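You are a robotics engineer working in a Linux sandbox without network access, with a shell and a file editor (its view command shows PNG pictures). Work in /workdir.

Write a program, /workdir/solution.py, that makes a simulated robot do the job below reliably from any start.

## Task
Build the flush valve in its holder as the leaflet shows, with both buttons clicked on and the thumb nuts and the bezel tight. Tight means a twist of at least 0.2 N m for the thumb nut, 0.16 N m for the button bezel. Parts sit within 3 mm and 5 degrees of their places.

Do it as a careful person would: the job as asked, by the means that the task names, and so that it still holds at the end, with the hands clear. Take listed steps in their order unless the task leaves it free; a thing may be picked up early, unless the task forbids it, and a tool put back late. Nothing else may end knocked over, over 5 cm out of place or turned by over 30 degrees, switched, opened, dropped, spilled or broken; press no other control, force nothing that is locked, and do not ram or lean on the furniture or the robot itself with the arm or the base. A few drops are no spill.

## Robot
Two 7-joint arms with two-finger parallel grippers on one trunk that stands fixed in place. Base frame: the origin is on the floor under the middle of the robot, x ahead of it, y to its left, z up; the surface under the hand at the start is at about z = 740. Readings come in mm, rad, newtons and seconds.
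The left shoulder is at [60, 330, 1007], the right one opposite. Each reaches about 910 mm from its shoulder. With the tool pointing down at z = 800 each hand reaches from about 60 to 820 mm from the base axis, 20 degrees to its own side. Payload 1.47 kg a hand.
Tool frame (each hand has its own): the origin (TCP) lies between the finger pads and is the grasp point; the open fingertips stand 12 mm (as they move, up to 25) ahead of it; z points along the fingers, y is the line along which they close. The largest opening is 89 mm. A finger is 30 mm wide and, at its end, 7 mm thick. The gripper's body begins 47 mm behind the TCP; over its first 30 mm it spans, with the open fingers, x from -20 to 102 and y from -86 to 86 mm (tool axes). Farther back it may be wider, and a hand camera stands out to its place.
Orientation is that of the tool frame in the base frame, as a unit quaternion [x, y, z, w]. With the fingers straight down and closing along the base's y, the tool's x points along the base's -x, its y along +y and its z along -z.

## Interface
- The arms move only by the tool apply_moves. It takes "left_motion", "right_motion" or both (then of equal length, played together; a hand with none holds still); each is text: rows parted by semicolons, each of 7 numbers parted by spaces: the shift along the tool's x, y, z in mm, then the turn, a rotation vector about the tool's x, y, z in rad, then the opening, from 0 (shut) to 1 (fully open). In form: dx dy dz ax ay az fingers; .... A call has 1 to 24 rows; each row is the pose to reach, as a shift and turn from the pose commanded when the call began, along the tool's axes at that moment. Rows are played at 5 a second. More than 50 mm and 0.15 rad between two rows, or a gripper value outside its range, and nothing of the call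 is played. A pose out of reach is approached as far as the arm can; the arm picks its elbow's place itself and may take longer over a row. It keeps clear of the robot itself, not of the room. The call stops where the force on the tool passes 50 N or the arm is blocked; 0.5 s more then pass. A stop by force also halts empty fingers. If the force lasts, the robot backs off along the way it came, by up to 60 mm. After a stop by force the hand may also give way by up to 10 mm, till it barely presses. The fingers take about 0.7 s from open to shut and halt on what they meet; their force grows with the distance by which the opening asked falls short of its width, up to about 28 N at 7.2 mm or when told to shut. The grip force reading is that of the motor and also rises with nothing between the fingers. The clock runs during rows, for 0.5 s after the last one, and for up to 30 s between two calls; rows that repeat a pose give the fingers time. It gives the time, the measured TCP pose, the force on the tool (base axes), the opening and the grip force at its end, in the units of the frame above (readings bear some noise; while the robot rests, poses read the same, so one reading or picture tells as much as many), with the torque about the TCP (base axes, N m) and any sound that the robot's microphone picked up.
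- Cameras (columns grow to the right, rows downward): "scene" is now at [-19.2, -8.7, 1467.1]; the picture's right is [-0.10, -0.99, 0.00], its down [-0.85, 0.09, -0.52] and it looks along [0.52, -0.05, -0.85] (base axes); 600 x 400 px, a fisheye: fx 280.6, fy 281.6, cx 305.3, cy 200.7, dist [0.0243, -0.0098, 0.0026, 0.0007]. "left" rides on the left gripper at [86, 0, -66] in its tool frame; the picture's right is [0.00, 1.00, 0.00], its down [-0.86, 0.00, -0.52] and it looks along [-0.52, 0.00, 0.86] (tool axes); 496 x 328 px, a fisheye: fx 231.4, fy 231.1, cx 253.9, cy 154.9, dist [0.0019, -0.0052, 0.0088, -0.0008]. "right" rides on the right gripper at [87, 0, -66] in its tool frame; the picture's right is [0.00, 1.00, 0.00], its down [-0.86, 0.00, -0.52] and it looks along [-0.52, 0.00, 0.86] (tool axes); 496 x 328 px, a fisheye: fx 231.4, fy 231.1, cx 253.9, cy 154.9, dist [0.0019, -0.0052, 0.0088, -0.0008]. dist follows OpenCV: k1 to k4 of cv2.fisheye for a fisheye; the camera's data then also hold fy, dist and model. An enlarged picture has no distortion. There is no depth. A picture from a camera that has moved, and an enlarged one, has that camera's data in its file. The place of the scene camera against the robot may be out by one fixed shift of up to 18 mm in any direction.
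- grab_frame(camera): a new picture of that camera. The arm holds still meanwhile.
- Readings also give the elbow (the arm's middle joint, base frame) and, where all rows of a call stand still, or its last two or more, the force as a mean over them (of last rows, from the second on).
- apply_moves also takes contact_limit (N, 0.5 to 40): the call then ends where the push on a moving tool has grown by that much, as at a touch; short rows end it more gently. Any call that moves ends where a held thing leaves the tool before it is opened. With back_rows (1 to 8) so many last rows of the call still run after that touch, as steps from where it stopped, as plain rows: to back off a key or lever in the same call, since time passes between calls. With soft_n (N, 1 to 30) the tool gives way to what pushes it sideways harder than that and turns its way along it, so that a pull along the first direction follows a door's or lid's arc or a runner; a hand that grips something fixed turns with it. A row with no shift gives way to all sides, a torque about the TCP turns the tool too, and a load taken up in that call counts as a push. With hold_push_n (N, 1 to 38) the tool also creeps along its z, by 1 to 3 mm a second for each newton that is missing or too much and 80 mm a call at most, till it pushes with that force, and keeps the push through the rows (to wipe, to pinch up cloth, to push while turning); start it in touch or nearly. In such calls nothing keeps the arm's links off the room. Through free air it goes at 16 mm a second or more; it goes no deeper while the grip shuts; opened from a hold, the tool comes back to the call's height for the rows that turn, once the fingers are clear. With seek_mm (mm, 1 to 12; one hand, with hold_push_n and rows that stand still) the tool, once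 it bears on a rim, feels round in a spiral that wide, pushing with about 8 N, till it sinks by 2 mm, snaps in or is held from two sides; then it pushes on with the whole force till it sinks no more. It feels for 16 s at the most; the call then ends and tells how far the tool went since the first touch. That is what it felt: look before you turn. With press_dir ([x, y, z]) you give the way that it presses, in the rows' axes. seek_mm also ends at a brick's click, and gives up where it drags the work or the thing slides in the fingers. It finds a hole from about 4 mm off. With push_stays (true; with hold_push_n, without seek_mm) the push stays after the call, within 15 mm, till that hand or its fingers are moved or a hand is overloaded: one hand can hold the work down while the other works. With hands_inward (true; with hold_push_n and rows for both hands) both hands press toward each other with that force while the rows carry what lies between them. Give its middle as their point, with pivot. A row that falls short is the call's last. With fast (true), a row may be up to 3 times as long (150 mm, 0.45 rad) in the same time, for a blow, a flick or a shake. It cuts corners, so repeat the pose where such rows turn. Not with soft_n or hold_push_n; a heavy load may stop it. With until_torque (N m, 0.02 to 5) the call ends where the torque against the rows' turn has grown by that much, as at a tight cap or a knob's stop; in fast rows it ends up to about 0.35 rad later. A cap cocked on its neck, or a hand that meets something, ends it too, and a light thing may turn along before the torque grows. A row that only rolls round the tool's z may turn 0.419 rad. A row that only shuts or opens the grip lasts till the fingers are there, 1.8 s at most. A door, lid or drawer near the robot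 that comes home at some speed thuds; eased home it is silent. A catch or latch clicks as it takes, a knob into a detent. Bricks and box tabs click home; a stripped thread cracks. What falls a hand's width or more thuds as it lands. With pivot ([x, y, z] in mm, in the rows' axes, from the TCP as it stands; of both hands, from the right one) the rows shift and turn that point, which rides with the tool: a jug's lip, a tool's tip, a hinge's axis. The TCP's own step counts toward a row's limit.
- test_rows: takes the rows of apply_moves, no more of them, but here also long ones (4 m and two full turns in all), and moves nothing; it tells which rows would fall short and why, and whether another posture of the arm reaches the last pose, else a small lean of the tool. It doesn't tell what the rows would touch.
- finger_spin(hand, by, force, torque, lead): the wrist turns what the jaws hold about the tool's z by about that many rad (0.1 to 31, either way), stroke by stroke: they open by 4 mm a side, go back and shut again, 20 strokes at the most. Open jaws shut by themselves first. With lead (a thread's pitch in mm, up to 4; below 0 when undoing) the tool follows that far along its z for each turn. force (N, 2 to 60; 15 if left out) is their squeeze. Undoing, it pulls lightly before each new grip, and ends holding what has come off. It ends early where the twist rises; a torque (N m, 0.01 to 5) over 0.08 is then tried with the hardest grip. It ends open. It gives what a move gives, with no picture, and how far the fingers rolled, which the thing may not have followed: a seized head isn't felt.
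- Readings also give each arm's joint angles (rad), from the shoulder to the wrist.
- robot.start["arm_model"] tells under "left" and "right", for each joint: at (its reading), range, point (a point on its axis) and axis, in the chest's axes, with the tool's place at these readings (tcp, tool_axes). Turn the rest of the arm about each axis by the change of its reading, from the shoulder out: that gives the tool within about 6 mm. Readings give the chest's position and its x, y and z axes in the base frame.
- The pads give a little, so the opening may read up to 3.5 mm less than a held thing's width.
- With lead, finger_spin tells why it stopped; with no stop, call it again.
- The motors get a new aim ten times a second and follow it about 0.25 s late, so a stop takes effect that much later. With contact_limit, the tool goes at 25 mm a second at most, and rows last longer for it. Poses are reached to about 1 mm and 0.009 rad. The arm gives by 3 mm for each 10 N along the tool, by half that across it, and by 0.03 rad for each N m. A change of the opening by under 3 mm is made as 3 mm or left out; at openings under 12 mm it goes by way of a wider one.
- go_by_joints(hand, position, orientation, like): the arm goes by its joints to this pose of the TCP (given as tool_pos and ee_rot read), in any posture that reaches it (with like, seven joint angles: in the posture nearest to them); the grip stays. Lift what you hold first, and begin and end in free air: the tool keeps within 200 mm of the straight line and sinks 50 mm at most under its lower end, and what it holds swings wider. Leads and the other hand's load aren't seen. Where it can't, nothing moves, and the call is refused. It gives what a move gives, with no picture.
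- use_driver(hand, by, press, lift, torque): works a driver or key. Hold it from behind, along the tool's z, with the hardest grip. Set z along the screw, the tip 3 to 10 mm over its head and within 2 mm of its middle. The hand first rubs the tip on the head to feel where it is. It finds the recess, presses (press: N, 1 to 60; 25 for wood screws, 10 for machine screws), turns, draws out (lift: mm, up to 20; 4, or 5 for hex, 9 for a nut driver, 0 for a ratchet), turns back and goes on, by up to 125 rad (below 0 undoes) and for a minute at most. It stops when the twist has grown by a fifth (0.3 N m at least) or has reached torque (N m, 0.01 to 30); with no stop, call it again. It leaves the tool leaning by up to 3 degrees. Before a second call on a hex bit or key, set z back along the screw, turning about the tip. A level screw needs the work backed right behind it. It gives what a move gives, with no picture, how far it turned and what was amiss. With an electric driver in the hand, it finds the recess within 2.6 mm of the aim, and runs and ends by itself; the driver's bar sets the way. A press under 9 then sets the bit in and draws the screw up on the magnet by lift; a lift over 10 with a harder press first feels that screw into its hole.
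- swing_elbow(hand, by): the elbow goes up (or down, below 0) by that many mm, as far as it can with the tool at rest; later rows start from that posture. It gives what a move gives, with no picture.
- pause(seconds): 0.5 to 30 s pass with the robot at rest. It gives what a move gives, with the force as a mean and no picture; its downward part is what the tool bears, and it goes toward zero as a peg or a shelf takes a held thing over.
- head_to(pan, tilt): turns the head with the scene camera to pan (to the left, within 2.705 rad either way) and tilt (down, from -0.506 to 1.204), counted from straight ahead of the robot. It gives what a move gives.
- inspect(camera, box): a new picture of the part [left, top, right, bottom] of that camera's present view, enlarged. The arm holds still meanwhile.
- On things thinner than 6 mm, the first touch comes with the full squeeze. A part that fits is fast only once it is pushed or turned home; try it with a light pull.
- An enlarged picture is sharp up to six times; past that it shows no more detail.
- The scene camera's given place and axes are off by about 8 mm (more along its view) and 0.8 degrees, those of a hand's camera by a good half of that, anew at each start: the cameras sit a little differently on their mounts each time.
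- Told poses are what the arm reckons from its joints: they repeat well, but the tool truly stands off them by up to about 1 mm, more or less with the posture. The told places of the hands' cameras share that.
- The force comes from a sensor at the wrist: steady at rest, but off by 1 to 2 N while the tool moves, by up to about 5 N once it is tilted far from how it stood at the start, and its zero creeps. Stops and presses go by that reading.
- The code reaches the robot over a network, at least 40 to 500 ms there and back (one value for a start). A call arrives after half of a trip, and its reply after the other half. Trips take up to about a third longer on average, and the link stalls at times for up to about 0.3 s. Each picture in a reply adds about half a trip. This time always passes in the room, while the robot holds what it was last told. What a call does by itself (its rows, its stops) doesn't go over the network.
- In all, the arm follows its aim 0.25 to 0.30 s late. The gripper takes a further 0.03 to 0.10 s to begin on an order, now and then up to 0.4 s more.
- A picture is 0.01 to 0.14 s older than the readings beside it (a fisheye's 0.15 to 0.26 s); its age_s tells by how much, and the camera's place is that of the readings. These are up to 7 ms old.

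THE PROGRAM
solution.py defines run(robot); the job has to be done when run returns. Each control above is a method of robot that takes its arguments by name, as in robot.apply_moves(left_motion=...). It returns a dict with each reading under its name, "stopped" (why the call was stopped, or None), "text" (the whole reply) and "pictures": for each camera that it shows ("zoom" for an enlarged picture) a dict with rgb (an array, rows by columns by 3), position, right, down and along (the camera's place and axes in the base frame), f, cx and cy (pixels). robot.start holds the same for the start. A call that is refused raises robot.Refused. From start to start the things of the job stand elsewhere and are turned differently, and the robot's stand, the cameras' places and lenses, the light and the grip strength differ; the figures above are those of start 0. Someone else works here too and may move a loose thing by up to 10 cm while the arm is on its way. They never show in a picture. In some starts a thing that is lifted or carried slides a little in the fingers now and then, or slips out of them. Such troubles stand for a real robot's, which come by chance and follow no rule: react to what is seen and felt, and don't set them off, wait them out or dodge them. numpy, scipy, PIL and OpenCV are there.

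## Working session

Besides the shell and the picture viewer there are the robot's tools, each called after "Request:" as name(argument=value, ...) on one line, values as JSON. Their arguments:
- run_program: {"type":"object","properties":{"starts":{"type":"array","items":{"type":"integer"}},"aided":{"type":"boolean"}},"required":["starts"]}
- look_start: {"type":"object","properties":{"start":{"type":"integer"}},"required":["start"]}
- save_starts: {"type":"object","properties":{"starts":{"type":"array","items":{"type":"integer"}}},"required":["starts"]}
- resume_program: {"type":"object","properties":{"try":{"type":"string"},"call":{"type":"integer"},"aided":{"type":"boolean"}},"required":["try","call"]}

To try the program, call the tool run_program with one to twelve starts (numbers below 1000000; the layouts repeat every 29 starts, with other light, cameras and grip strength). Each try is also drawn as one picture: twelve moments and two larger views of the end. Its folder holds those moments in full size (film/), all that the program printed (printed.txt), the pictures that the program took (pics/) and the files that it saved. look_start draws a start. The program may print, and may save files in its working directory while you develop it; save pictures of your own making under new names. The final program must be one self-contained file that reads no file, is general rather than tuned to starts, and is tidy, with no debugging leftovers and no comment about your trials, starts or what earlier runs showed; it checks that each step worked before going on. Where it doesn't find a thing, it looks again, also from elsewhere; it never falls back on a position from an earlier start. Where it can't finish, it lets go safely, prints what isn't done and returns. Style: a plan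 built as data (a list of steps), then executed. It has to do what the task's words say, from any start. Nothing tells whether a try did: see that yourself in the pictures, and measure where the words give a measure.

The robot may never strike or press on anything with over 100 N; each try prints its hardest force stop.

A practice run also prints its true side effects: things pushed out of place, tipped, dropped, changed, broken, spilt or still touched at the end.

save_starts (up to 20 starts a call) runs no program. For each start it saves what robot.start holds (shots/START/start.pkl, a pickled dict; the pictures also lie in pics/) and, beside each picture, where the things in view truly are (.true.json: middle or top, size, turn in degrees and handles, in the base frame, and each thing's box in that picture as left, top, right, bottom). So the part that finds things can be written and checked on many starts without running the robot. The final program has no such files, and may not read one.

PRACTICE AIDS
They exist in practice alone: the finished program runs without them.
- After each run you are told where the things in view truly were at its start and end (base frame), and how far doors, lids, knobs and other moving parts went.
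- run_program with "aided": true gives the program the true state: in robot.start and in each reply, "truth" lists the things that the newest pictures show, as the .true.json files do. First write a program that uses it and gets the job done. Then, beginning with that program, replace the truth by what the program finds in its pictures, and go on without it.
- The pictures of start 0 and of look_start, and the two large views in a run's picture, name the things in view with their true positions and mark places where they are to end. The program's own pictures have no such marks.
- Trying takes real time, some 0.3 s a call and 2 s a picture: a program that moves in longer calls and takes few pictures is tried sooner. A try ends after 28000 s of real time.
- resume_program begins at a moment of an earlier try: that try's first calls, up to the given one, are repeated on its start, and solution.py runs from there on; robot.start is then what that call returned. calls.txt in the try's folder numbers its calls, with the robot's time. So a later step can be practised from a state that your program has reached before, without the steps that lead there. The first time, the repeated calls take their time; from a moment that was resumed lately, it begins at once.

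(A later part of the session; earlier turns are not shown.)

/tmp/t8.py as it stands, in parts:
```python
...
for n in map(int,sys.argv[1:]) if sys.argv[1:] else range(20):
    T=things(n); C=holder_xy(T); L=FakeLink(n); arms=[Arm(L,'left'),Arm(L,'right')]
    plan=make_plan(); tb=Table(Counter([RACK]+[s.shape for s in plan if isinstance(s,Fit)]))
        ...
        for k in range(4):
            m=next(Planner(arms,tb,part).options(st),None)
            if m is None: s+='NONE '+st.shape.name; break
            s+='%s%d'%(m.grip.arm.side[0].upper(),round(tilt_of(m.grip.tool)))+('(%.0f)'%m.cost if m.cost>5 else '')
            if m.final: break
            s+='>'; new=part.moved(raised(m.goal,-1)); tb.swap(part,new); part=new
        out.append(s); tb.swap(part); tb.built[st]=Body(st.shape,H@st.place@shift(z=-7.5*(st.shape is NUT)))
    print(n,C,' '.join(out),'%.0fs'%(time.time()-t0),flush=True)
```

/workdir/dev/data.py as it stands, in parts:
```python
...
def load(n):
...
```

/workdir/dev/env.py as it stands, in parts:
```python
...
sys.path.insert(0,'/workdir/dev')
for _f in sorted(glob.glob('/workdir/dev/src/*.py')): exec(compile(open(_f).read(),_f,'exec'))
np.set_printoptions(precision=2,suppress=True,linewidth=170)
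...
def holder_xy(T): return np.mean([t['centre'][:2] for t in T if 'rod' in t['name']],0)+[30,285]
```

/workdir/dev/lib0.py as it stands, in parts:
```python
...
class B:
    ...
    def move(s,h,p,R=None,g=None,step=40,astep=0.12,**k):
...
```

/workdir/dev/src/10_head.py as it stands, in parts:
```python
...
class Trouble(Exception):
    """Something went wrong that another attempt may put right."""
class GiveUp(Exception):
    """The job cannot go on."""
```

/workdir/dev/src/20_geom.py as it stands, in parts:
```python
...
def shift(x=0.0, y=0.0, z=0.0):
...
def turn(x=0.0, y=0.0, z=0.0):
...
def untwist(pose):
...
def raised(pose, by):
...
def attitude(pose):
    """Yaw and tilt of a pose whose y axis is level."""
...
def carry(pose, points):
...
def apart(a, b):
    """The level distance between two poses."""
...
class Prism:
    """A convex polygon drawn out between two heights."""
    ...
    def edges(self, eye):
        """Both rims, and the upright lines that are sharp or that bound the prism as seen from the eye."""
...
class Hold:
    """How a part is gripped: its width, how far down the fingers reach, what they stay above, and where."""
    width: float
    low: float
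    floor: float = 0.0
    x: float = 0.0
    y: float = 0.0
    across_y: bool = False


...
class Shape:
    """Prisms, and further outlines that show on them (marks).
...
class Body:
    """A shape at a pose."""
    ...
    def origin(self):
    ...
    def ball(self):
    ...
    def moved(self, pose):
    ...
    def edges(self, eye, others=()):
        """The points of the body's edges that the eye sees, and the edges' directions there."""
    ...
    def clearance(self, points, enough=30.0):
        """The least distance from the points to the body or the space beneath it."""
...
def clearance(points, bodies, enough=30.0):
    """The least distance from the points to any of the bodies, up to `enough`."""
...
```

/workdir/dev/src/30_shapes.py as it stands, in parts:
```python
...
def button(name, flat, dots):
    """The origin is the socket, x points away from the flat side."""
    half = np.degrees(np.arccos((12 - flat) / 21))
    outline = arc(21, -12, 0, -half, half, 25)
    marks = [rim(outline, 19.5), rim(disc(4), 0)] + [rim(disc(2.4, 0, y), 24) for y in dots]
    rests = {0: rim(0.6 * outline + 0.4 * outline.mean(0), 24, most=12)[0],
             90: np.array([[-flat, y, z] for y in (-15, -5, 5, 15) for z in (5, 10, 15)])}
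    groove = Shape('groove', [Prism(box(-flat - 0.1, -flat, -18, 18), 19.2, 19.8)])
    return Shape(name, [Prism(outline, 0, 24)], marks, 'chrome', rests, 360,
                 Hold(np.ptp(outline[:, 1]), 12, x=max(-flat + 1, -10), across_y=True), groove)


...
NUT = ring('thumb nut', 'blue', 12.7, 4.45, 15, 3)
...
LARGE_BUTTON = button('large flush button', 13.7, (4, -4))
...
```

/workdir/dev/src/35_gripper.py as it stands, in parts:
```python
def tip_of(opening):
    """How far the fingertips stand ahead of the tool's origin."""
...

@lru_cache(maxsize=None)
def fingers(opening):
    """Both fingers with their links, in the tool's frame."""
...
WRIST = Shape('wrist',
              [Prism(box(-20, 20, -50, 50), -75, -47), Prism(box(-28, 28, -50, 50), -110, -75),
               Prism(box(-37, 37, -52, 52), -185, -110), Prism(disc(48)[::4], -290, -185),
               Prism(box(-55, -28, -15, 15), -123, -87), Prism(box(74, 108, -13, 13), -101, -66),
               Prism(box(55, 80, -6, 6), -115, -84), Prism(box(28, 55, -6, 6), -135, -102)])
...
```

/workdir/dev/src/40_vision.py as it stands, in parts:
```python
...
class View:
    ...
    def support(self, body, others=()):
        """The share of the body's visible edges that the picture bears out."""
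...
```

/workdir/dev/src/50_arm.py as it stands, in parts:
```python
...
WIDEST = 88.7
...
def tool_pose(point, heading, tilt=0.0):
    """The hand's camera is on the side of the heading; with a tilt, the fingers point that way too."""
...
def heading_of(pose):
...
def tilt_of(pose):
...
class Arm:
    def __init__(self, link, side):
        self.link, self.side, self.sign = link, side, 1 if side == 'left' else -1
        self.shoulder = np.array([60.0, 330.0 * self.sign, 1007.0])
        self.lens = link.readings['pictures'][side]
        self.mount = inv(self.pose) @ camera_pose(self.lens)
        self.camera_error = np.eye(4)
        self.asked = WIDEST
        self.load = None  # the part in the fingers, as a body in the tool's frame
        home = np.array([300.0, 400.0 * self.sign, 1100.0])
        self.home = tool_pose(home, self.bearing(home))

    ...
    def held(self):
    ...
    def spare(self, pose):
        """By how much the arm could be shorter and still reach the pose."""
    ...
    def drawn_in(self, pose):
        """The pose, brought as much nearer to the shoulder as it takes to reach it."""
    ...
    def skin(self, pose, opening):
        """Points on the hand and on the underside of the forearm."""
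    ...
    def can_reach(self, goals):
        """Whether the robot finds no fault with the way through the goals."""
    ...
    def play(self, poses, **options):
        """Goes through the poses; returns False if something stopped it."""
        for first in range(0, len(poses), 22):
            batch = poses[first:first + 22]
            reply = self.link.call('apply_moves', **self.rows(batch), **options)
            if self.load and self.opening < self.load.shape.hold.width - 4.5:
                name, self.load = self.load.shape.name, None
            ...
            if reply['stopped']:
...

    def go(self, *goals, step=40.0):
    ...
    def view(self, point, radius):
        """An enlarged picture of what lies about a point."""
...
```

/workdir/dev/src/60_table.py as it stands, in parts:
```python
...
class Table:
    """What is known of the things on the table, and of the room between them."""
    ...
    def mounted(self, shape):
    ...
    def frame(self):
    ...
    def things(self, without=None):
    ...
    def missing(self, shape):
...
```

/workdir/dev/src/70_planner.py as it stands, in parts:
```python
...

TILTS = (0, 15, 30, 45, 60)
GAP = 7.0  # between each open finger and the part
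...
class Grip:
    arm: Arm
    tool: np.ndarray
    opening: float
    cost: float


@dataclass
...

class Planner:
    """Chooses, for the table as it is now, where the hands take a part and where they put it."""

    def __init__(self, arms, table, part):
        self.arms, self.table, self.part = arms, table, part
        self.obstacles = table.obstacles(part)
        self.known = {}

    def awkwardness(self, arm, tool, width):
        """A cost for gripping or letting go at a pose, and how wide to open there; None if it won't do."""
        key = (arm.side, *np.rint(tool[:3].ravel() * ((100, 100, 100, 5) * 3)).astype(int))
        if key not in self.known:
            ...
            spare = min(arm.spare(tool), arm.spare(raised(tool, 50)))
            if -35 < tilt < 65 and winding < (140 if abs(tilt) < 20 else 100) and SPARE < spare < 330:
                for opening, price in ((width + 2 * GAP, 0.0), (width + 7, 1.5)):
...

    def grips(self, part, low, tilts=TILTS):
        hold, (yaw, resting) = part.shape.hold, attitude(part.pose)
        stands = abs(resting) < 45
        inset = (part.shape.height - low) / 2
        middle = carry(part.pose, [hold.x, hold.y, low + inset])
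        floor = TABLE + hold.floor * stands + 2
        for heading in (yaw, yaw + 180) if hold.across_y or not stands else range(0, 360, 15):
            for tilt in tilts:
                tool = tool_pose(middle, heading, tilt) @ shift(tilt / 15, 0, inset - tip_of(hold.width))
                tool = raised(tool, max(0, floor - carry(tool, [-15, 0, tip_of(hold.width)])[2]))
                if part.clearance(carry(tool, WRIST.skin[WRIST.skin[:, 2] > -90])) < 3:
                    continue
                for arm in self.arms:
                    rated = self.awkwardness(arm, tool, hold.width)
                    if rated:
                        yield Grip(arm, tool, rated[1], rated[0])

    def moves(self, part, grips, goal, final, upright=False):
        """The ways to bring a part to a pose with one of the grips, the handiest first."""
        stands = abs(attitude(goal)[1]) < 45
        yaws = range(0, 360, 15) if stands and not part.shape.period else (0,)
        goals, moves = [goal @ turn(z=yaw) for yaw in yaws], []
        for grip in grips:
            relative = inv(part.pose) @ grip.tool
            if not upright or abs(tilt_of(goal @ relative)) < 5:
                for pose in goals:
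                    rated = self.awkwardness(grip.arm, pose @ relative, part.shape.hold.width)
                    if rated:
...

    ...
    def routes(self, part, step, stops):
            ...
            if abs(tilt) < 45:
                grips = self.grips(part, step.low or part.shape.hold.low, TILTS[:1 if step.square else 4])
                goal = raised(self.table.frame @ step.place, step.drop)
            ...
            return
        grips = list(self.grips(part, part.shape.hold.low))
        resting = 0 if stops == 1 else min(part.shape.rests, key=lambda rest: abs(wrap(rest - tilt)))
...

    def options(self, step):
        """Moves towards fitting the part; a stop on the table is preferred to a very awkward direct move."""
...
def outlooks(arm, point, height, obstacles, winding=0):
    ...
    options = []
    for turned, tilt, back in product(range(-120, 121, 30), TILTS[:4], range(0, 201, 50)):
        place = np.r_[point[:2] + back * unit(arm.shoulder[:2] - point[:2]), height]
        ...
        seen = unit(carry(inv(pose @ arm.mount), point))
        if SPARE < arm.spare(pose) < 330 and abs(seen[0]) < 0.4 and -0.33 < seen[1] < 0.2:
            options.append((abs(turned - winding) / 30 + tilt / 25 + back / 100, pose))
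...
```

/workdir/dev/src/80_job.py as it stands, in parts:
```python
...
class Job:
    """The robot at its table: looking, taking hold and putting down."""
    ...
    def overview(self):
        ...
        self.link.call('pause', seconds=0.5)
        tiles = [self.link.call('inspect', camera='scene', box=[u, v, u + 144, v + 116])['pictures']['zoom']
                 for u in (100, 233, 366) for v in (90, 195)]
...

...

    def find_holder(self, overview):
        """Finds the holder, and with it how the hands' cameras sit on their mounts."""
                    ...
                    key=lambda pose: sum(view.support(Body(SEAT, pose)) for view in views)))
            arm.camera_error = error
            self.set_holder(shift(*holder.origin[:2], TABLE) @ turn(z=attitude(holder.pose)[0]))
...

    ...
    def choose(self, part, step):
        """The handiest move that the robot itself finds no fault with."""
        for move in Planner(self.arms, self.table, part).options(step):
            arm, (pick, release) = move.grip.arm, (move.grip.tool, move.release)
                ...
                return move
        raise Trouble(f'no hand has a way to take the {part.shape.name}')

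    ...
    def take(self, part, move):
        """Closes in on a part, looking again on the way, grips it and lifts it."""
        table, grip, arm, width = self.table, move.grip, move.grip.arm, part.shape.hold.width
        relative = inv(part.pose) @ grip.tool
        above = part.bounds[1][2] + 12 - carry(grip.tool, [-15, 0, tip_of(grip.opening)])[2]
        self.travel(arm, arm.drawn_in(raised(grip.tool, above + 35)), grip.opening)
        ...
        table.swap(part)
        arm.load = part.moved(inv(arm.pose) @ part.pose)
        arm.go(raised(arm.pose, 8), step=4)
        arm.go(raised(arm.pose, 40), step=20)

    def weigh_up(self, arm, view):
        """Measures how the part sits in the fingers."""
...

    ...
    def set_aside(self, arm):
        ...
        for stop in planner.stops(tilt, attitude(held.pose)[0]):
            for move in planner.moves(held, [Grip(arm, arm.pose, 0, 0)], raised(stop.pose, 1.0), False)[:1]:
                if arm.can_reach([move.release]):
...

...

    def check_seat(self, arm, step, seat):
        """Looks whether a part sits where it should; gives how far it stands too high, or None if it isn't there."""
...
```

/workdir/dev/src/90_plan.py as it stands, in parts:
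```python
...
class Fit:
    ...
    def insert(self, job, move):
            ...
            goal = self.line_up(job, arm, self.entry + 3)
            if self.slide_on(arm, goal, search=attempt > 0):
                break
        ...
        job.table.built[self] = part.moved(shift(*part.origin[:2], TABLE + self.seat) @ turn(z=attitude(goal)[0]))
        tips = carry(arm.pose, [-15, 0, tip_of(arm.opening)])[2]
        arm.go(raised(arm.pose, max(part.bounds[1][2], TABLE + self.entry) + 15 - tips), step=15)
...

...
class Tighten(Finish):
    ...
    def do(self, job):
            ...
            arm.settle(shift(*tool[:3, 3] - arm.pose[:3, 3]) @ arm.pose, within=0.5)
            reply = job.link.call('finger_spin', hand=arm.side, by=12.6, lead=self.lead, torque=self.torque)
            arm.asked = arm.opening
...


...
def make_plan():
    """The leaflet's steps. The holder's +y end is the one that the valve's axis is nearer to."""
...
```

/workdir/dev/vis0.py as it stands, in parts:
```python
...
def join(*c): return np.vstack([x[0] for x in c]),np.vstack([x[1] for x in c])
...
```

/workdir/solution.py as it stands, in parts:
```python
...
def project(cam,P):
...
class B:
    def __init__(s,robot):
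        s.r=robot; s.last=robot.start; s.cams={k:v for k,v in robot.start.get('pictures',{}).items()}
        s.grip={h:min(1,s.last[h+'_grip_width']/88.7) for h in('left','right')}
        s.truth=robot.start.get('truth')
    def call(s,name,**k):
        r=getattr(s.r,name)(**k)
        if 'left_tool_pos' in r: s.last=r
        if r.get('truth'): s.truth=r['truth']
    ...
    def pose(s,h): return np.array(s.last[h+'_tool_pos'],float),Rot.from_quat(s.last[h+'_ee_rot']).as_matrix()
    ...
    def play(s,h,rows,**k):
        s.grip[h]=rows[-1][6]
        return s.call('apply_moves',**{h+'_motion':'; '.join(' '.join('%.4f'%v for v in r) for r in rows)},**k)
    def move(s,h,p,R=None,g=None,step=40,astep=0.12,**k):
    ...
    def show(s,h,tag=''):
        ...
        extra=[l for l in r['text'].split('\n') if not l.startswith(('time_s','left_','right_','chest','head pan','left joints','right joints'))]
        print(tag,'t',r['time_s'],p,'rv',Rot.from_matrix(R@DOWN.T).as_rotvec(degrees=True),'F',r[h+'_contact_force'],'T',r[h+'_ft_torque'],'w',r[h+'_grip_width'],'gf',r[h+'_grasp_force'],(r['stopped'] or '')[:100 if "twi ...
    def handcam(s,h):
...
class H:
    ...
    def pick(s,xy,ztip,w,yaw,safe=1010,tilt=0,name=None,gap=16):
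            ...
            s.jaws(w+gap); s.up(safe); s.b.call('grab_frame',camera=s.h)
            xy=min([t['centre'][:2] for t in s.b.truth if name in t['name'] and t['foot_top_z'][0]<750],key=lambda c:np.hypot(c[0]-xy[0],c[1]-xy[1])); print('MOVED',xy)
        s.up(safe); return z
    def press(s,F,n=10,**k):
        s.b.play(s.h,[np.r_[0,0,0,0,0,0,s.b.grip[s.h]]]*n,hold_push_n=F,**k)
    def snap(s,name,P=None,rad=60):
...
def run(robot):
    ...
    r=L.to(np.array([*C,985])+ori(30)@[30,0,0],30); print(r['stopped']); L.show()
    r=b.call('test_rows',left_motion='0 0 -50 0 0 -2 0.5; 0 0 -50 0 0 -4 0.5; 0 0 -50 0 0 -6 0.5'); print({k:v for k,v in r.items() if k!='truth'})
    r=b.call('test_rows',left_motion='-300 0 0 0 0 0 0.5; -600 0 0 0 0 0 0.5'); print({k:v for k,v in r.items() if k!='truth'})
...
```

```bash
cd /workdir; python - <<'E'
p='/workdir/dev/src/70_planner.py'; s=open(p).read()
s=s.replace("TILTS = (0, 15, 30, 45, 60)","TILTS = (0, 15, 30, 45, -20, 60)")
s=s.replace("""    tool: np.ndarray
    opening: float
    cost: float
""","""    tool: np.ndarray
    width: float
    opening: float = WIDEST
    cost: float = 0.0
""")
s=s.replace("key = (arm.side, *np.rint","key = (arm.side, round(width), *np.rint")
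old=s[s.index("    def grips(self"):s.index("    def moves(self")]
s=s.replace(old,'''    def grips(self, part, low, tilts=TILTS):
        hold, (yaw, resting) = part.shape.hold, attitude(part.pose)
        stands = abs(resting) < 45
        inset = (part.shape.height - low) / 2
        floor = TABLE + hold.floor * stands + 2
        for turned in (0, 180, 90, 270) if hold.sided else range(0, 360, 15 if stands else 180):
            middle, width = carry(part.pose, [hold.x, hold.y, low + inset]), hold.width
            crosswise = hold.sided and turned % 180
            if crosswise:
                closing = turn(z=yaw)[:3, 0]
                extent = part.corners @ closing
                middle, width = middle + ((extent.max() + extent.min()) / 2 - middle @ closing) * closing, np.ptp(extent)
            for tilt in tilts:
                tool = tool_pose(middle, yaw + turned, tilt) @ shift(tilt / 15, 0, inset - tip_of(width))
                tool = raised(tool, max(0, floor - fingertips(tool, width)))
                if part.clearance(carry(tool, WRIST.skin[WRIST.skin[:, 2] > -90])) < 3:
                    continue
                for arm in self.arms:
                    rated = self.awkwardness(arm, tool, width)
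                    if rated:
                        yield Grip(arm, tool, width, rated[1], rated[0] + 2 * bool(crosswise) + (tilt < 0))

''')
s=s.replace("""            if not upright or abs(tilt_of(goal @ relative)) < 5:""","""            if abs((goal @ relative)[2, 1]) < 0.1 and not (upright and abs(tilt_of(goal @ relative)) > 5):""")
s=s.replace("self.awkwardness(grip.arm, pose @ relative, part.shape.hold.width)","self.awkwardness(grip.arm, pose @ relative, grip.width)")
s=s.replace("TILTS[:1 if step.square else 4]","TILTS[:1 if step.square else 5]")
open(p,'w').write(s)
p='/workdir/dev/src/20_geom.py'; s=open(p).read()
s=s.replace("across_y: bool = False","sided: bool = False")
open(p,'w').write(s)
p='/workdir/dev/src/30_shapes.py'; s=open(p).read()
s=s.replace("across_y=True","sided=True")
open(p,'w').write(s)
p='/workdir/dev/src/35_gripper.py'; s=open(p).read()
s=s.replace('''@lru_cache(maxsize=None)
def fingers''','''def fingertips(tool, opening):
    """The height of the fingertips' lowest corner."""
    return carry(tool, [[x, 0, tip_of(opening)] for x in (-15, 15)])[:, 2].min()


@lru_cache(maxsize=None)
def fingers''')
open(p,'w').write(s)
p='/workdir/dev/src/50_arm.py'; s=open(p).read()
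s=s.replace("self.opening < self.load.shape.hold.width - 4.5","self.opening < self.gripped - 4.5")
s=s.replace("""        self.load = None  # the part in the fingers, as a body in the tool's frame
""","""        self.load = None    # the part in the fingers, as a body in the tool's frame
        self.gripped = 0.0  # its width between them
""")
open(p,'w').write(s)
p='/workdir/dev/src/80_job.py'; s=open(p).read()
s=s.replace("move.grip.arm, part.shape.hold.width","move.grip.arm, move.grip.width")
s=s.replace("carry(grip.tool, [-15, 0, tip_of(grip.opening)])[2]","fingertips(grip.tool, grip.opening)")
s=s.replace("arm.load = part.moved(inv(arm.pose) @ part.pose)\n        arm.go(raised(arm.pose, 8)","arm.load, arm.gripped = part.moved(inv(arm.pose) @ part.pose), width\n        arm.go(raised(arm.pose, 8)")
s=s.replace("[Grip(arm, arm.pose, 0, 0)]","[Grip(arm, arm.pose, arm.gripped)]")
open(p,'w').write(s)
p='/workdir/dev/src/90_plan.py'; s=open(p).read()
s=s.replace("tips = carry(arm.pose, [-15, 0, tip_of(arm.opening)])[2]","tips = fingertips(arm.pose, arm.opening)")
open(p,'w').write(s)
s=open('/tmp/t8.py').read()
s=s.replace("shift(z=-7.5*(st.shape is NUT))","shift(z=-7.5*(st.shape is NUT)-(st.shape is LARGE_BUTTON))")
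s=s.replace("C=holder_xy(T);","Bs=[t['centre'][:2] for t in T if 'base' in t['name']]; C=np.array(Bs[0]) if Bs else holder_xy(T);")
s=s.replace("+('(%.0f)'%m.cost if m.cost>5 else '')","+'x'*(abs(m.grip.width-part.shape.hold.width)>1)+('(%.0f)'%m.cost if m.cost>5 else '')")
open('/tmp/t8.py','w').write(s)
E
(python /tmp/t8.py 0 1 2 3 4 5 6 7 8 9 > /tmp/o1 2>&1 &) ; python /tmp/t8.py 10 11 12 13 14 15 16 17 18 19 > /tmp/o2 2>&1; sleep 12; cat /tmp/o1 /tmp/o2 | cut -c1-200
```

```text
Traceback (most recent call last):
  File "/tmp/t8.py", line 21, in <module>
    s+='%s%d'%(m.grip.arm.side[0].upper(),round(tilt_of(m.grip.tool)))+'x'*(abs(m.grip.width-part.shape.hold.width)>1)+('(%.0f)'%m.cost if m.cost>5 else '')
                                                                       ~~~^^~~~~~~~~~~~~~~~~~~~~~~~~~~~~~~~~~~~~~~~~~~
TypeError: can't multiply sequence by non-int of type 'numpy.bool'
Traceback (most recent call last):
  File "/tmp/t8.py", line 21, in <module>
    s+='%s%d'%(m.grip.arm.side[0].upper(),round(tilt_of(m.grip.tool)))+'x'*(abs(m.grip.width-part.shape.hold.width)>1)+('(%.0f)'%m.cost if m.cost>5 else '')
                                                                       ~~~^^~~~~~~~~~~~~~~~~~~~~~~~~~~~~~~~~~~~~~~~~~~
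TypeError: can't multiply sequence by non-int of type 'numpy.bool'
```

```bash
cd /workdir; sed -i "s/'x'\*(abs(m.grip.width-part.shape.hold.width)>1)/'x'*int(abs(m.grip.width-part.shape.hold.width)>1)/" /tmp/t8.py
python /tmp/t8.py 0 1 2 3 4 5 6 7 8 9 > /tmp/o1 2>&1 & python /tmp/t8.py 10 11 12 13 14 15 16 17 18 19 > /tmp/o2 2>&1; wait; cat /tmp/o1 /tmp/o2 | cut -c1-200
```

```text
0 [595.  -5.] L0 L0 L0 R0 R15 L0 L0 R0 L0 R0 R0 R0 R0 R0 R0>L60(7)>R0 R0 9s
1 [595.  95.] L0 L15 L0 L0 L0 L0 L0 R0 L0 L0 R0 L0 R15(7) R0>L0 R60(8)>L0 L0 6s
2 [595.  -5.] L0 L15 L0 L15(6) L0 L0 R0 R0 R0 R0 R0 R0 R0 R0 R0>L60(7)>R0 R15 7s
3 [545. 145.] L15>R0 L0 L0 R0 L0 L0 L0 R15 R0 R15 R0 L0 L0 R0x(6)>L0 R0>L60(7)>L0 L15 9s
4 [595.  45.] L0 L0 L0 L0 R0 R15(5) R15 R0 R0 L0(5) R0 R0 R0 NONE large flush button R0>L60(7)>L0 R0 9s
5 [595.  95.] L0 L0 R45(7) L0 L0 L0 L0 R0 L0 L0 R30 L0 R15(7) L0 R0x>L60(7)>L0 L15 7s
6 [595.  -5.] L0 L0 L0 L0 L0 L0 R15 L0 L0 R0 R0 R0 R0 R0 R15x(12)>L60(7)>R0 R0 8s
7 [645.  45.] L0 R15 L0 L15(5) L0 L0 L0 R0 L0 R15 R15 ? ? L0 L0>L60(7)>L0 R15 6s
8 [595. 145.] R0>L0 L0 L0 L0(6) L0 L0 L0 L0 L0 L0 L0 L0 L0 L0 L15>L60(10)>L0 R15 9s
9 [695. 145.] L0 L0 L0 NONE float collar L15 L0 L15 R15 L0 L0 L15 ? ? L0 R45(7)>L60(8)>L0(5) R30(5) 5s
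10 [595. -55.] L0 R0 L0 R15(7) L0 L0 R0 R0 R0 R0 R0 R0 R0 R0 R0x>L60(7)>R0 R0 9s
11 [595.  45.] L0 L0 R0 L0 L0 R0 L0 R15 L0 L30(7) R0 R0 R0 R15x(8)>R0 R0>L60(7)>L0 R15 9s
12 [595.  -5.] L0 R30 L0 R0 L0 L0 R0 R0 L0 R0 R0 R0 R0 R30>R0 R60(9)>L0 R0 7s
13 [595. -55.] L0 L0 L0 R15(5) R0 L0 R0 R15 L0 R0 R0 R0 R0 R-20(6)>R0 R0>L60(7)>R0 R0 9s
14 [545.  45.] R0 L0 L0 L0 L0 L0 R0 R0 L0 R60(11)>R0 L0 R0 R0 R0 L60(8)>R0 R0 10s
15 [545.  45.] L0 R15 L0 L0 R0 R0 R0 R0 R0 L0 R0 R0 ? R0 L0>L60(7)>R0 R0 8s
16 [595.  95.] L0 L0 L0 L0(5) L0 L0 R15 R0 L0 L0 R15 L0 R15(7) R0>L0 R0>L60(7)>L0 R30(6) 9s
17 [595.  -5.] L0 L15 L0 L0 L15 R-20(8)>L0 R0 R0 L0 R0 R0 R0 R0 R0 R0>L60(7)>R0 R0 10s
18 [445. 145.] R30>R0 L0 L0 R0 L0 L0 R0 R0 R0 R0 L15 L0 R0 L0 L-20>R60(9)>L0 L15 10s
19 [595. -55.] R15>L0 R0 L0 L0 L0 L0 R0 R0 R0 L0 ? R0 R0 R0 R0x>L60(7)>R0 R0 9s
```

```bash
cd /workdir; sed -i 's/SPARE < spare < 330/SPARE < spare < 430/; s/SPARE < arm.spare(pose) < 330/SPARE < arm.spare(pose) < 430/' dev/src/70_planner.py
python - <<'E'
s=open('/tmp/t8.py').read()
s=s.replace("if m is None: s+='NONE '+st.shape.name; break","""if m is None:
                s+='NONE '+st.shape.name; P=Planner(arms,tb,part); print(part.origin-[*C,TABLE],attitude(part.pose),[(b.shape.name,(b.origin-part.origin)[:2].round()) for b in tb.loose if apart(b.pose,part.pose)<150])
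                for h in range(0,360,90 if part.shape.period else 45):
                    print(h,[(t,round(max(a.spare(T_) for a in arms)),round(clearance(arms[0].skin(T_,part.shape.hold.width+7),P.obstacles))) for t in (-30,-20,0,15,30,45,60) for T_ in [tool_pose(part.middle,attitude(part.pose)[0]+h,t)@shift(z=-20)]])
                break""")
open('/tmp/t8.py','w').write(s)
E
python /tmp/t8.py 4 9 | cut -c1-260
```

```text
[  -5.73 -131.39    0.  ] [-107.   -0.] [('large flush button', array([0., 0.])), ('button bezel', array([121., -53.]))]
0 [(-30, 217, 3), (-20, 197, 3), (0, 142, -8), (15, 92, -24), (30, 86, -25), (45, 90, -25), (60, 85, -25)]
90 [(-30, 30, -9), (-20, 68, -9), (0, 142, -16), (15, 190, -23), (30, 227, -15), (45, 250, -16), (60, 257, -17)]
180 [(-30, 86, -25), (-20, 78, -23), (0, 142, -21), (15, 185, -22), (30, 217, -3), (45, 235, 5), (60, 239, 0)]
270 [(-30, 227, -15), (-20, 204, -23), (0, 142, -17), (15, 87, -9), (30, 30, -9), (45, -25, -8), (60, -76, -16)]
4 [595.  45.] L0 L0 L0 L0 R0 L0 R15 R0 R0 L0(5) R0 R0 R0 NONE large flush button R0>L60(7)>L0 R0 10s
[84.  7.  0.] [-0. -0.] [('float collar', array([0., 0.]))]
0 [(-30, -156, -18), (-20, -109, 13), (0, -16, 13), (15, 48, -12), (30, 100, -12), (45, 132, -23), (60, 141, -25)]
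45 [(-30, -97, -5), (-20, -69, -6), (0, -16, -8), (15, 17, -10), (30, 41, -16), (45, 54, -21), (60, 57, -25)]
90 [(-30, 4, -8), (-20, 0, -8), (0, -16, -8), (15, -36, -8), (30, -60, -8), (45, -60, -8), (60, -53, -15)]
135 [(-30, 85, -15), (-20, 57, -11), (0, -16, -8), (15, -78, -7), (30, -141, -5), (45, -201, -2), (60, -226, 0)]
180 [(-30, 100, -13), (-20, 67, -14), (0, -16, -10), (15, -86, -12), (30, -156, -18), (45, -222, -62), (60, -280, -73)]
225 [(-30, 41, -16), (-20, 26, -11), (0, -16, -8), (15, -55, -7), (30, -97, -5), (45, -139, -25), (60, -179, -56)]
270 [(-30, -60, -8), (-20, -44, -8), (0, -16, -8), (15, -2, -8), (30, 4, -8), (45, 2, -8), (60, -7, -15)]
315 [(-30, -141, -5), (-20, -99, -6), (0, -16, -8), (15, 40, -10), (30, 85, -15), (45, 115, -23), (60, 128, -25)]
9 [695. 145.] L0 L0 L0 NONE float collar L15 L0 L15 R15 L0 L0 L15 ? ? L0 R45(7)>L60(8)>L0(5) R30(5) 5s
```

```bash
cd /workdir; python - <<'E'
p='/workdir/dev/src/70_planner.py'; s=open(p).read()
s=s.replace("TILTS = (0, 15, 30, 45, -20, 60)\n","")
s=s.replace('''    def __init__(self, arms, table, part):
        self.arms, self.table, self.part = arms, table, part
''','''    def __init__(self, arms, table, part, thorough=False):
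        self.arms, self.table, self.part, self.thorough = arms, table, part, thorough
''')
s=s.replace("def grips(self, part, low, tilts=TILTS):","def grips(self, part, low, steepest=60):")
s=s.replace("""        floor = TABLE + hold.floor * stands + 2
""","""        floor = TABLE + hold.floor * stands + 2
        tilts, slides = (0, 15, 30, 45, 60, -20), (0,)
        if self.thorough and part is self.part:
            tilts, slides = range(-30, 61, 5), (0, -8, 8)
""")
s=s.replace("""            for tilt in tilts:
                tool = tool_pose(middle, yaw + turned, tilt) @ shift(tilt / 15, 0, inset - tip_of(width))
""","""            for tilt, slide in product([tilt for tilt in tilts if abs(tilt) <= steepest], slides):
                tool = tool_pose(middle, yaw + turned, tilt) @ shift(tilt / 15 + slide, 0, inset - tip_of(width))
""")
s=s.replace("rated[0] + 2 * bool(crosswise) + (tilt < 0))","rated[0] + 2 * bool(crosswise) + (tilt < 0) + bool(slide))")
s=s.replace("TILTS[:1 if step.square else 5]","0 if step.square else 45")
s=s.replace("product(range(-120, 121, 30), TILTS[:4], range(0, 201, 50))","product(range(-120, 121, 30), (0, 15, 30, 45), range(0, 201, 50))")
s=s.replace("grips = self.grips(part, step.low or part.shape.hold.low, 0 if step.square else 45)","grips = handiest(self.grips(part, step.low or part.shape.hold.low, 0 if step.square else 45))")
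s=s.replace("grips = list(self.grips(part, part.shape.hold.low))","grips = handiest(self.grips(part, part.shape.hold.low))")
s=s.replace('''class Planner:''','''def handiest(grips, count=80):
    return sorted(grips, key=lambda grip: grip.cost)[:count]


class Planner:''')
open(p,'w').write(s)
p='/workdir/dev/src/80_job.py'; s=open(p).read()
old=s[s.index("        for move in Planner(self.arms, self.table, part).options(step):"):s.index("        raise Trouble(f'no hand has a way")]
s=s.replace(old,'''        for thorough in (False, True):
            for move in Planner(self.arms, self.table, part, thorough).options(step):
                arm, pick, release = move.grip.arm, move.grip.tool, move.release
                over_pick, over_release = (arm.drawn_in(raised(pose, 120)) for pose in (pick, release))
                if arm.can_reach([over_pick, pick, over_pick, over_release, release]):
                    return move
''')
open(p,'w').write(s)
s=open('/tmp/t8.py').read()
s=s.replace("m=next(Planner(arms,tb,part).options(st),None)","m=next(Planner(arms,tb,part).options(st),None) or next(Planner(arms,tb,part,True).options(st),None)")
open('/tmp/t8.py','w').write(s)
E
python /tmp/t8.py 4 9 | cut -c1-200
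cat > dev/debug.py <<'E'

# ======================= development only =======================
import time as _time, pickle as _pickle, base64 as _b64, traceback as _tb, zlib as _zlib
np.set_printoptions(precision=1, suppress=True, linewidth=200)
_D = dict(job=None, calls=0, t0=_time.time(), truth=[], pic=0, view=None, step='')
def log(*a):
    t = _D['job'].link.readings['time_s'] if _D['job'] else 0
    with open('log.txt', 'a') as f: f.write('%4d %5.0f %s\n' % (_D['calls'], t, ' '.join(str(x) for x in a)))
_print = print
def print(*a):
    log('PRINT', *a)
    if not str(a[0]).startswith('done'): _print(*a)
def _pz(P): return '%s h%.0f t%.1f' % (P[:3, 3], heading_of(P), tilt_of(P))
def _true(b):
    c = [t for t in _D['truth'] if t['name'] == b.shape.name]
    if not c: return ''
    t = min(c, key=lambda t: norm(np.array(t['centre']) - b.ball[0]))
    return 'truth %s y%s t%s z%s' % (t['centre'], t['yaw'], t['tilt'], t['foot_top_z'][0])
def _bd(b): return '%s %s rot%s r%.2f' % (b.shape.name, b.origin, untwist(b.pose)[3:], b.rating)
def _save(view, bodies, tag, others=()):
    im = view.rgb.copy()
    for b in bodies:
        for u, v in np.int32(np.rint(view.project(b.edges(view.eye, [*view.screens, *[o for o in others if o is not b]])[0]))):
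            if 0 <= u < im.shape[1] and 0 <= v < im.shape[0]: im[v, u] = (255, 0, 255); im[v, min(u + 1, im.shape[1] - 1)] = (255, 0, 255)
    cv2.imwrite('d%04d_%s.jpg' % (_D['calls'], tag.replace(' ', '_')), im[..., ::-1], [1, 88])
def _wrap(cls, name):
    def deco(f):
        old = getattr(cls, name); setattr(cls, name, lambda self, *a, **k: f(old, self, *a, **k))
    return deco
@_wrap(Link, 'call')
def _(old, s, c, **k):
    _D['calls'] += 1
    try: r = old(s, c, **k)
    except Trouble as e: log('   REFUSED', c, e); raise
    if r.get('truth'): _D['truth'] = r['truth']
    side = k.get('hand') or ('left' if 'left_motion' in k else 'right')
    opts = {a: b for a, b in k.items() if 'motion' not in a}
    odd = [l for l in r['text'].split('\n') if l.startswith(('heard', 'fingers rolled', 'strokes')) or 'reach' in l and 'every row' not in l or 'short' in l]
    if c in ('apply_moves', 'finger_spin', 'test_rows') and (r['stopped'] or odd or 'hold_push_n' in k):
        log('   ', c, opts, '|', r.get(side + '_tool_pos'), 'F', r.get(side + '_contact_force'), 'w', r.get(side + '_grip_width'), (r['stopped'] or '')[:110], [o[:150] for o in odd])
    return r
@_wrap(Arm, 'view')
def _(old, s, *a):
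    v = old(s, *a); _D['view'] = v
    with open('v%04d.pkl' % _D['calls'], 'wb') as f:
        _pickle.dump(dict(png=cv2.imencode('.png', v.rgb)[1], told=v.told, camera=v.camera, f=v.focal, c=v.centre, tool=s.pose, w=s.opening, state=_state(), truth=_D['truth']), f)
    return v
@_wrap(Job, 'find_holder')
def _(old, s, v):
    old(s, v); log('holder', s.table.frame[:3, 3], attitude(s.table.frame), [untwist(a.camera_error) for a in s.arms], untwist(s.head_error))
@_wrap(Job, 'survey')
def _(old, s, v, *a, **k):
    old(s, v, *a, **k); _save(v, s.table.things(), 'survey', s.table.things())
    log('survey', [(b.shape.name, int(b.origin[0]), int(b.origin[1]), round(b.rating, 2)) for b in s.table.loose if b.rating < 0.6], 'missing', [x.name for x in s.table.needed if s.table.missing(x)])
@_wrap(Job, 'search')
def _(old, s, shape, *a): log('SEARCH', shape.name); return old(s, shape, *a)
@_wrap(Job, 'choose')
def _(old, s, part, *a, **k):
    t = _time.time(); m = old(s, part, *a, **k)
    log('  choose', m.grip.arm.side, _pz(m.grip.tool), 'w%.0f/%.0f' % (m.grip.width, m.grip.opening), '->', _pz(m.release), 'cost %.1f' % m.cost, 'FINAL' if m.final else 'STOP', '%.1fs' % (_time.time() - t)); return m
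@_wrap(Table, 'refresh')
def _(old, s, v, wanted=None):
    _D['quiet'] = True; r = old(s, v, wanted); _D['quiet'] = False
    _save(v, s.things(), 'refresh', s.things()); log('  refresh', _bd(r) + ' ' + _true(r) if r else None); return r
@_wrap(Table, 'spot')
def _(old, s, v, b, *a, **k):
    r = old(s, v, b, *a, **k)
    if not _D.get('quiet'): _save(v, [r or b], 'spot'); log('  spot', _bd(r) if r else None)
    return r
@_wrap(Job, 'weigh_up')
def _(old, s, arm, v):
    before = arm.held
    try: r = old(s, arm, v)
    except Trouble: _save(v, [before], 'badheld'); raise
    _D['held'] = r; _save(v, [r], 'held')
    d = np.r_[arm.pose[:3, :3].T @ (r.middle - before.middle), arm.pose[:3, :3].T @ untwist(r.pose @ inv(before.pose))[3:]]
    log('  held', _bd(r), 'd', d, _true(r)); return r
@_wrap(Job, 'sight')
def _(old, s, v, shape, point, screens=()):
    r = old(s, v, shape, point, screens); b = s.table.mounted(shape)[1]; o = [*s.table.things(b), *screens]
    _save(v, [b, *screens], 'sight', o); log('  sight', shape.name, carry(r, carry(inv(s.table.frame), point)), 'yaw %.1f sup %.2f' % (attitude(r)[0], v.support(b, o))); return r
@_wrap(Job, 'check_seat')
def _(old, s, arm, step, seat):
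    r = old(s, arm, step, seat); b = s.table.built[step]; _save(_D['view'], [b], 'seat', s.table.things())
    log('  seat', None if r is None else round(r, 1), _bd(b), _true(b)); return r
@_wrap(Fit, 'slide_on')
def _(old, s, arm, goal, *a, **k):
    e = arm.held.origin - goal[:3, 3]; r = old(s, arm, goal, *a, **k)
    log('  slide', r, 'err', e, 'bottom', arm.held.origin, 'F', arm.link.readings[arm.side + '_contact_force']); return r
_SHAPES = {v.name: v for v in list(globals().values()) if isinstance(v, Shape) and v is not HOLDER}
def _state():
    j = _D['job']; t = j.table; plan = [FOOTING] + make_plan(); P = lambda b: (b.shape.name, b.pose, b.rating)
    return dict(block=t.block and t.block.pose, built=[(plan.index(k), b.pose) for k, b in t.built.items()], loose=[P(b) for b in t.loose],
                clutter=[c.shape.prisms[0].polygon for c in t.clutter], open=None if t.open is None else (np.packbits(t.open), t.open.shape), needed={k.name: v for k, v in t.needed.items()},
                head=j.head_error, index=_D.get('index'),
                arms=[dict(mount=a.mount, camera_error=a.camera_error, asked=a.asked, gripped=a.gripped, load=a.load and P(a.load), lens=dict(a.lens, rgb=a.lens['rgb'].shape)) for a in j.arms])
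def _table(S):
    t = Table(Counter({_SHAPES[k]: v for k, v in S['needed'].items()})); plan = [FOOTING] + make_plan()
    def B(n, p, r=0): b = Body(_SHAPES[n], p); b.rating = r; return b
    t.block = Body(BLOCK, S['block']); t.built = {plan[i]: Body(plan[i].shape, p) for i, p in S['built']}; t.loose = [B(*x) for x in S['loose']]
    t.clutter = [Body(Shape('clutter', [Prism(p, 0, 270)]), shift(z=TABLE)) for p in S['clutter']]
    t.open = np.unpackbits(S['open'][0])[:np.prod(S['open'][1])].reshape(S['open'][1]) > 0
    return t
_RESUME = None
_STOP = None
_carry_out, _run, _make_plan, _Job = carry_out, run, make_plan, Job.__init__
def _init(self, robot, needed):
    if _RESUME:
        S = _pickle.loads(_zlib.decompress(_b64.b64decode(_RESUME))); _D['skip'] = S['index']; _D['calls'] = S['calls']
        robot.start['pictures'] = {k: dict(a['lens'], rgb=np.zeros(a['lens']['rgb'])) for k, a in zip(('left', 'right'), S['arms'])}
    _Job(self, robot, needed); _D['job'] = self
    if _RESUME:
        self.table = _table(S); self.head_error = S['head']
        for a, d in zip(self.arms, S['arms']): a.mount, a.camera_error, a.asked = d['mount'], d['camera_error'], d['asked']
Job.__init__ = _init
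def carry_out(job, step):
    _D['index'] = _D.get('index', -1) + 1
    if _D['index'] < _D.get('skip', 0): return
    if _STOP is not None and _D['index'] >= _STOP: raise GiveUp('(dev stop)')
    job.link.call('pause', seconds=0.5)
    log('STEP', _D['index'], step.name, 'real %.0f' % (_time.time() - _D['t0']))
    _pickle.dump(dict(_state(), calls=_D['calls']), open('state%02d.pkl' % _D['index'], 'wb'))
    return _carry_out(job, step)
def run(robot):
    try: _run(robot)
    except Exception: log(_tb.format_exc()); _print(_tb.format_exc()[-500:])
    log('END real %.0f' % (_time.time() - _D['t0']))
E
cat > dev/build.py <<'E'
import sys,glob,pickle,base64,zlib
# build.py [final] | [stop=N] [resume=RUN:STEP]
args=dict(a.split('=') if '=' in a else (a,1) for a in sys.argv[1:])
s=''.join(open(f).read() for f in sorted(glob.glob('/workdir/dev/src/*.py')))
if 'final' not in args:
    d=open('/workdir/dev/debug.py').read()
    if 'stop' in args: d=d.replace('_STOP = None','_STOP = '+args['stop'])
    if 'resume' in args:
        run,step=args['resume'].split(':'); f=glob.glob(f'/workdir/runs/{run}*/state{int(step):02d}.pkl')[0]; b=open(f,'rb').read()
        print(f,'call',pickle.loads(b)['calls']); d=d.replace('_RESUME = None','_RESUME = %r'%base64.b64encode(zlib.compress(b)))
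    s+=d
    if 'extra' in args: s+=open('/workdir/dev/'+args['extra']).read()
compile(s,'solution.py','exec'); open('/workdir/solution.py','w').write(s); print(len(s.split('\n')),'lines')
E
python dev/build.py stop=4
```

```text
[  -5.73 -131.39    0.  ] [-107.   -0.] [('large flush button', array([0., 0.])), ('button bezel', array([121., -53.]))]
0 [(-30, 217, 3), (-20, 197, 3), (0, 142, -8), (15, 92, -24), (30, 86, -25), (45, 90, -25), (60, 85, -25)]
90 [(-30, 30, -9), (-20, 68, -9), (0, 142, -16), (15, 190, -23), (30, 227, -15), (45, 250, -16), (60, 257, -17)]
180 [(-30, 86, -25), (-20, 78, -23), (0, 142, -21), (15, 185, -22), (30, 217, -3), (45, 235, 5), (60, 239, 0)]
270 [(-30, 227, -15), (-20, 204, -23), (0, 142, -17), (15, 87, -9), (30, 30, -9), (45, -25, -8), (60, -76, -16)]
4 [595.  45.] L0 L0 L0 L0 R0 L0 R15 R0 R0 L0(5) R0 R0 R0 NONE large flush button R0>L60(7)>L0 R0 11s
9 [695. 145.] L0 L0 L0 L10(8)>L0 L15 L0 L15 R15 L0 L0 L15 ? ? L0 R45(7)>L60(8)>L0(5) R30(5) 8s
1804 lines
```

Request:
run_program(starts=[0,2], aided=true)

```text
start 0: the program ran to its end; ended at 235 s after 141 calls; force stops 0; side effects: none; picture: runs/024_start0/film.png
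truly, at the start (base frame, mm): valve seal middle [436.0, 218.0, 748.0], turned 138.0 degrees; overflow tube middle [662.0, 234.0, 789.0], turned -7.0 degrees; large float middle [573.0, 275.0, 753.0], turned 86.0 degrees; float collar middle [553.0, 161.0, 747.0], turned 123.0 degrees; small float middle [724.0, 34.0, 751.0], turned 97.0 degrees; float collar middle [578.0, 352.0, 747.0], turned 17.0 degrees; column spacer middle [683.0, 101.0, 790.0], turned -64.0 degrees; push rod middle [565.0, -266.0, 763.0], turned -90.0 degrees; column spacer middle [683.0, -153.0, 790.0], turned 174.0 degrees; push rod middle [565.0, -314.0, 763.0], turned -90.0 degrees; valve bridge middle [496.0, -42.0, 755.0], turned -99.0 degrees; thumb nut middle [631.0, -218.0, 747.0], turned -66.0 degrees; thumb nut middle [734.0, -110.0, 747.0], turned -101.0 degrees; small flush button middle [513.0, -218.0, 749.0], turned -94.0 degrees; large flush button middle [497.0, -333.0, 752.0], turned 127.0 degrees; button bezel middle [704.0, -393.0, 756.0], turned 129.0 degrees
truly, at the end (base frame, mm): valve seal middle [594.0, 1.0, 790.0], turned 120.0 degrees; overflow tube middle [662.0, 234.0, 789.0], turned -7.0 degrees; large float middle [573.0, 275.0, 753.0], turned 86.0 degrees; float collar middle [553.0, 161.0, 747.0], turned 123.0 degrees; small float middle [724.0, 34.0, 751.0], turned 97.0 degrees; float collar middle [578.0, 352.0, 747.0], turned 17.0 degrees; column spacer middle [683.0, 101.0, 790.0], turned -64.0 degrees; push rod middle [565.0, -266.0, 763.0], turned -90.0 degrees; column spacer middle [683.0, -153.0, 790.0], turned 174.0 degrees; push rod middle [565.0, -314.0, 763.0], turned -90.0 degrees; valve bridge middle [496.0, -42.0, 755.0], turned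 -99.0 degrees; thumb nut middle [631.0, -218.0, 747.0], turned -66.0 degrees; thumb nut middle [734.0, -110.0, 747.0], turned -101.0 degrees; small flush button middle [513.0, -218.0, 749.0], turned -94.0 degrees; large flush button middle [497.0, -333.0, 752.0], turned 127.0 degrees; button bezel middle [704.0, -393.0, 756.0], turned 129.0 degrees
push the seal onto its seat: the left arm fell short of a pose
stopped: the valve seal is nowhere to be seen
not done: push the seal onto its seat; put the overflow tube on the seal; put the large float on the tube; put the first collar on the tube; put the small float on the tube; put the second collar on the tube; put a spacer on its column; put a spacer on its column; put the bridge on the columns; put a thumb nut on its column; tighten the thumb nut; put a thumb nut on its column; tighten the thumb nut; put a push rod into the bridge; put a push rod into the bridge; put the large button on its rod; click the large button on; put the small button on its rod; click the small button on; put the bezel over the buttons; tighten the bezel

start 2: the program ran to its end; ended at 230 s after 186 calls; force stops 0; side effects: none; picture: runs/024_start2/film.png
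truly, at the start (base frame, mm): valve seal middle [429.0, -53.0, 748.0], turned 3.0 degrees; overflow tube middle [763.0, 130.0, 789.0], turned 60.0 degrees; large float middle [670.0, 169.0, 753.0], turned -87.0 degrees; float collar middle [702.0, 5.0, 747.0], turned -163.0 degrees; small float middle [625.0, 385.0, 751.0], turned 167.0 degrees; float collar middle [602.0, 243.0, 747.0], turned 121.0 degrees; column spacer middle [753.0, -259.0, 790.0], turned 64.0 degrees; push rod middle [565.0, -266.0, 763.0], turned -90.0 degrees; column spacer middle [449.0, -422.0, 790.0], turned -16.0 degrees; push rod middle [565.0, -314.0, 763.0], turned -90.0 degrees; valve bridge middle [466.0, 98.0, 755.0], turned 59.0 degrees; thumb nut middle [639.0, -182.0, 747.0], turned 171.0 degrees; thumb nut middle [505.0, -307.0, 747.0], turned -151.0 degrees; small flush button middle [525.0, -140.0, 749.0], turned -87.0 degrees; large flush button middle [753.0, -381.0, 752.0], turned 99.0 degrees; button bezel middle [819.0, -152.0, 756.0], turned 10.0 degrees
truly, at the end (base frame, mm): valve seal middle [429.0, -53.0, 748.0], turned 3.0 degrees; overflow tube middle [763.0, 130.0, 789.0], turned 60.0 degrees; large float middle [670.0, 169.0, 753.0], turned -87.0 degrees; float collar middle [702.0, 5.0, 747.0], turned -163.0 degrees; small float middle [625.0, 385.0, 751.0], turned 167.0 degrees; float collar middle [602.0, 243.0, 747.0], turned 121.0 degrees; column spacer middle [753.0, -259.0, 790.0], turned 64.0 degrees; push rod middle [565.0, -266.0, 763.0], turned -90.0 degrees; column spacer middle [449.0, -422.0, 790.0], turned -16.0 degrees; push rod middle [565.0, -314.0, 763.0], turned -90.0 degrees; valve bridge middle [466.0, 98.0, 755.0], turned 59.0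 degrees; thumb nut middle [639.0, -182.0, 747.0], turned 171.0 degrees; thumb nut middle [505.0, -307.0, 747.0], turned -151.0 degrees; small flush button middle [525.0, -140.0, 749.0], turned -87.0 degrees; large flush button middle [753.0, -381.0, 752.0], turned 99.0 degrees; button bezel middle [819.0, -152.0, 756.0], turned 10.0 degrees
find the holder and the parts: no hand can look at the place
find the holder and the parts: no hand can look at the place
find the holder and the parts: no hand can look at the place
find the holder and the parts: no hand can look at the place
find the holder and the parts: no hand can look at the place
find the holder and the parts: no hand can look at the place
stopped: it went wrong too often
not done: find the holder and the parts; push the seal onto its seat; put the overflow tube on the seal; put the large float on the tube; put the first collar on the tube; put the small float on the tube; put the second collar on the tube; put a spacer on its column; put a spacer on its column; put the bridge on the columns; put a thumb nut on its column; tighten the thumb nut; put a thumb nut on its column; tighten the thumb nut; put a push rod into the bridge; put a push rod into the bridge; put the large button on its rod; click the large button on; put the small button on its rod; click the small button on; put the bezel over the buttons; tighten the bezel
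```

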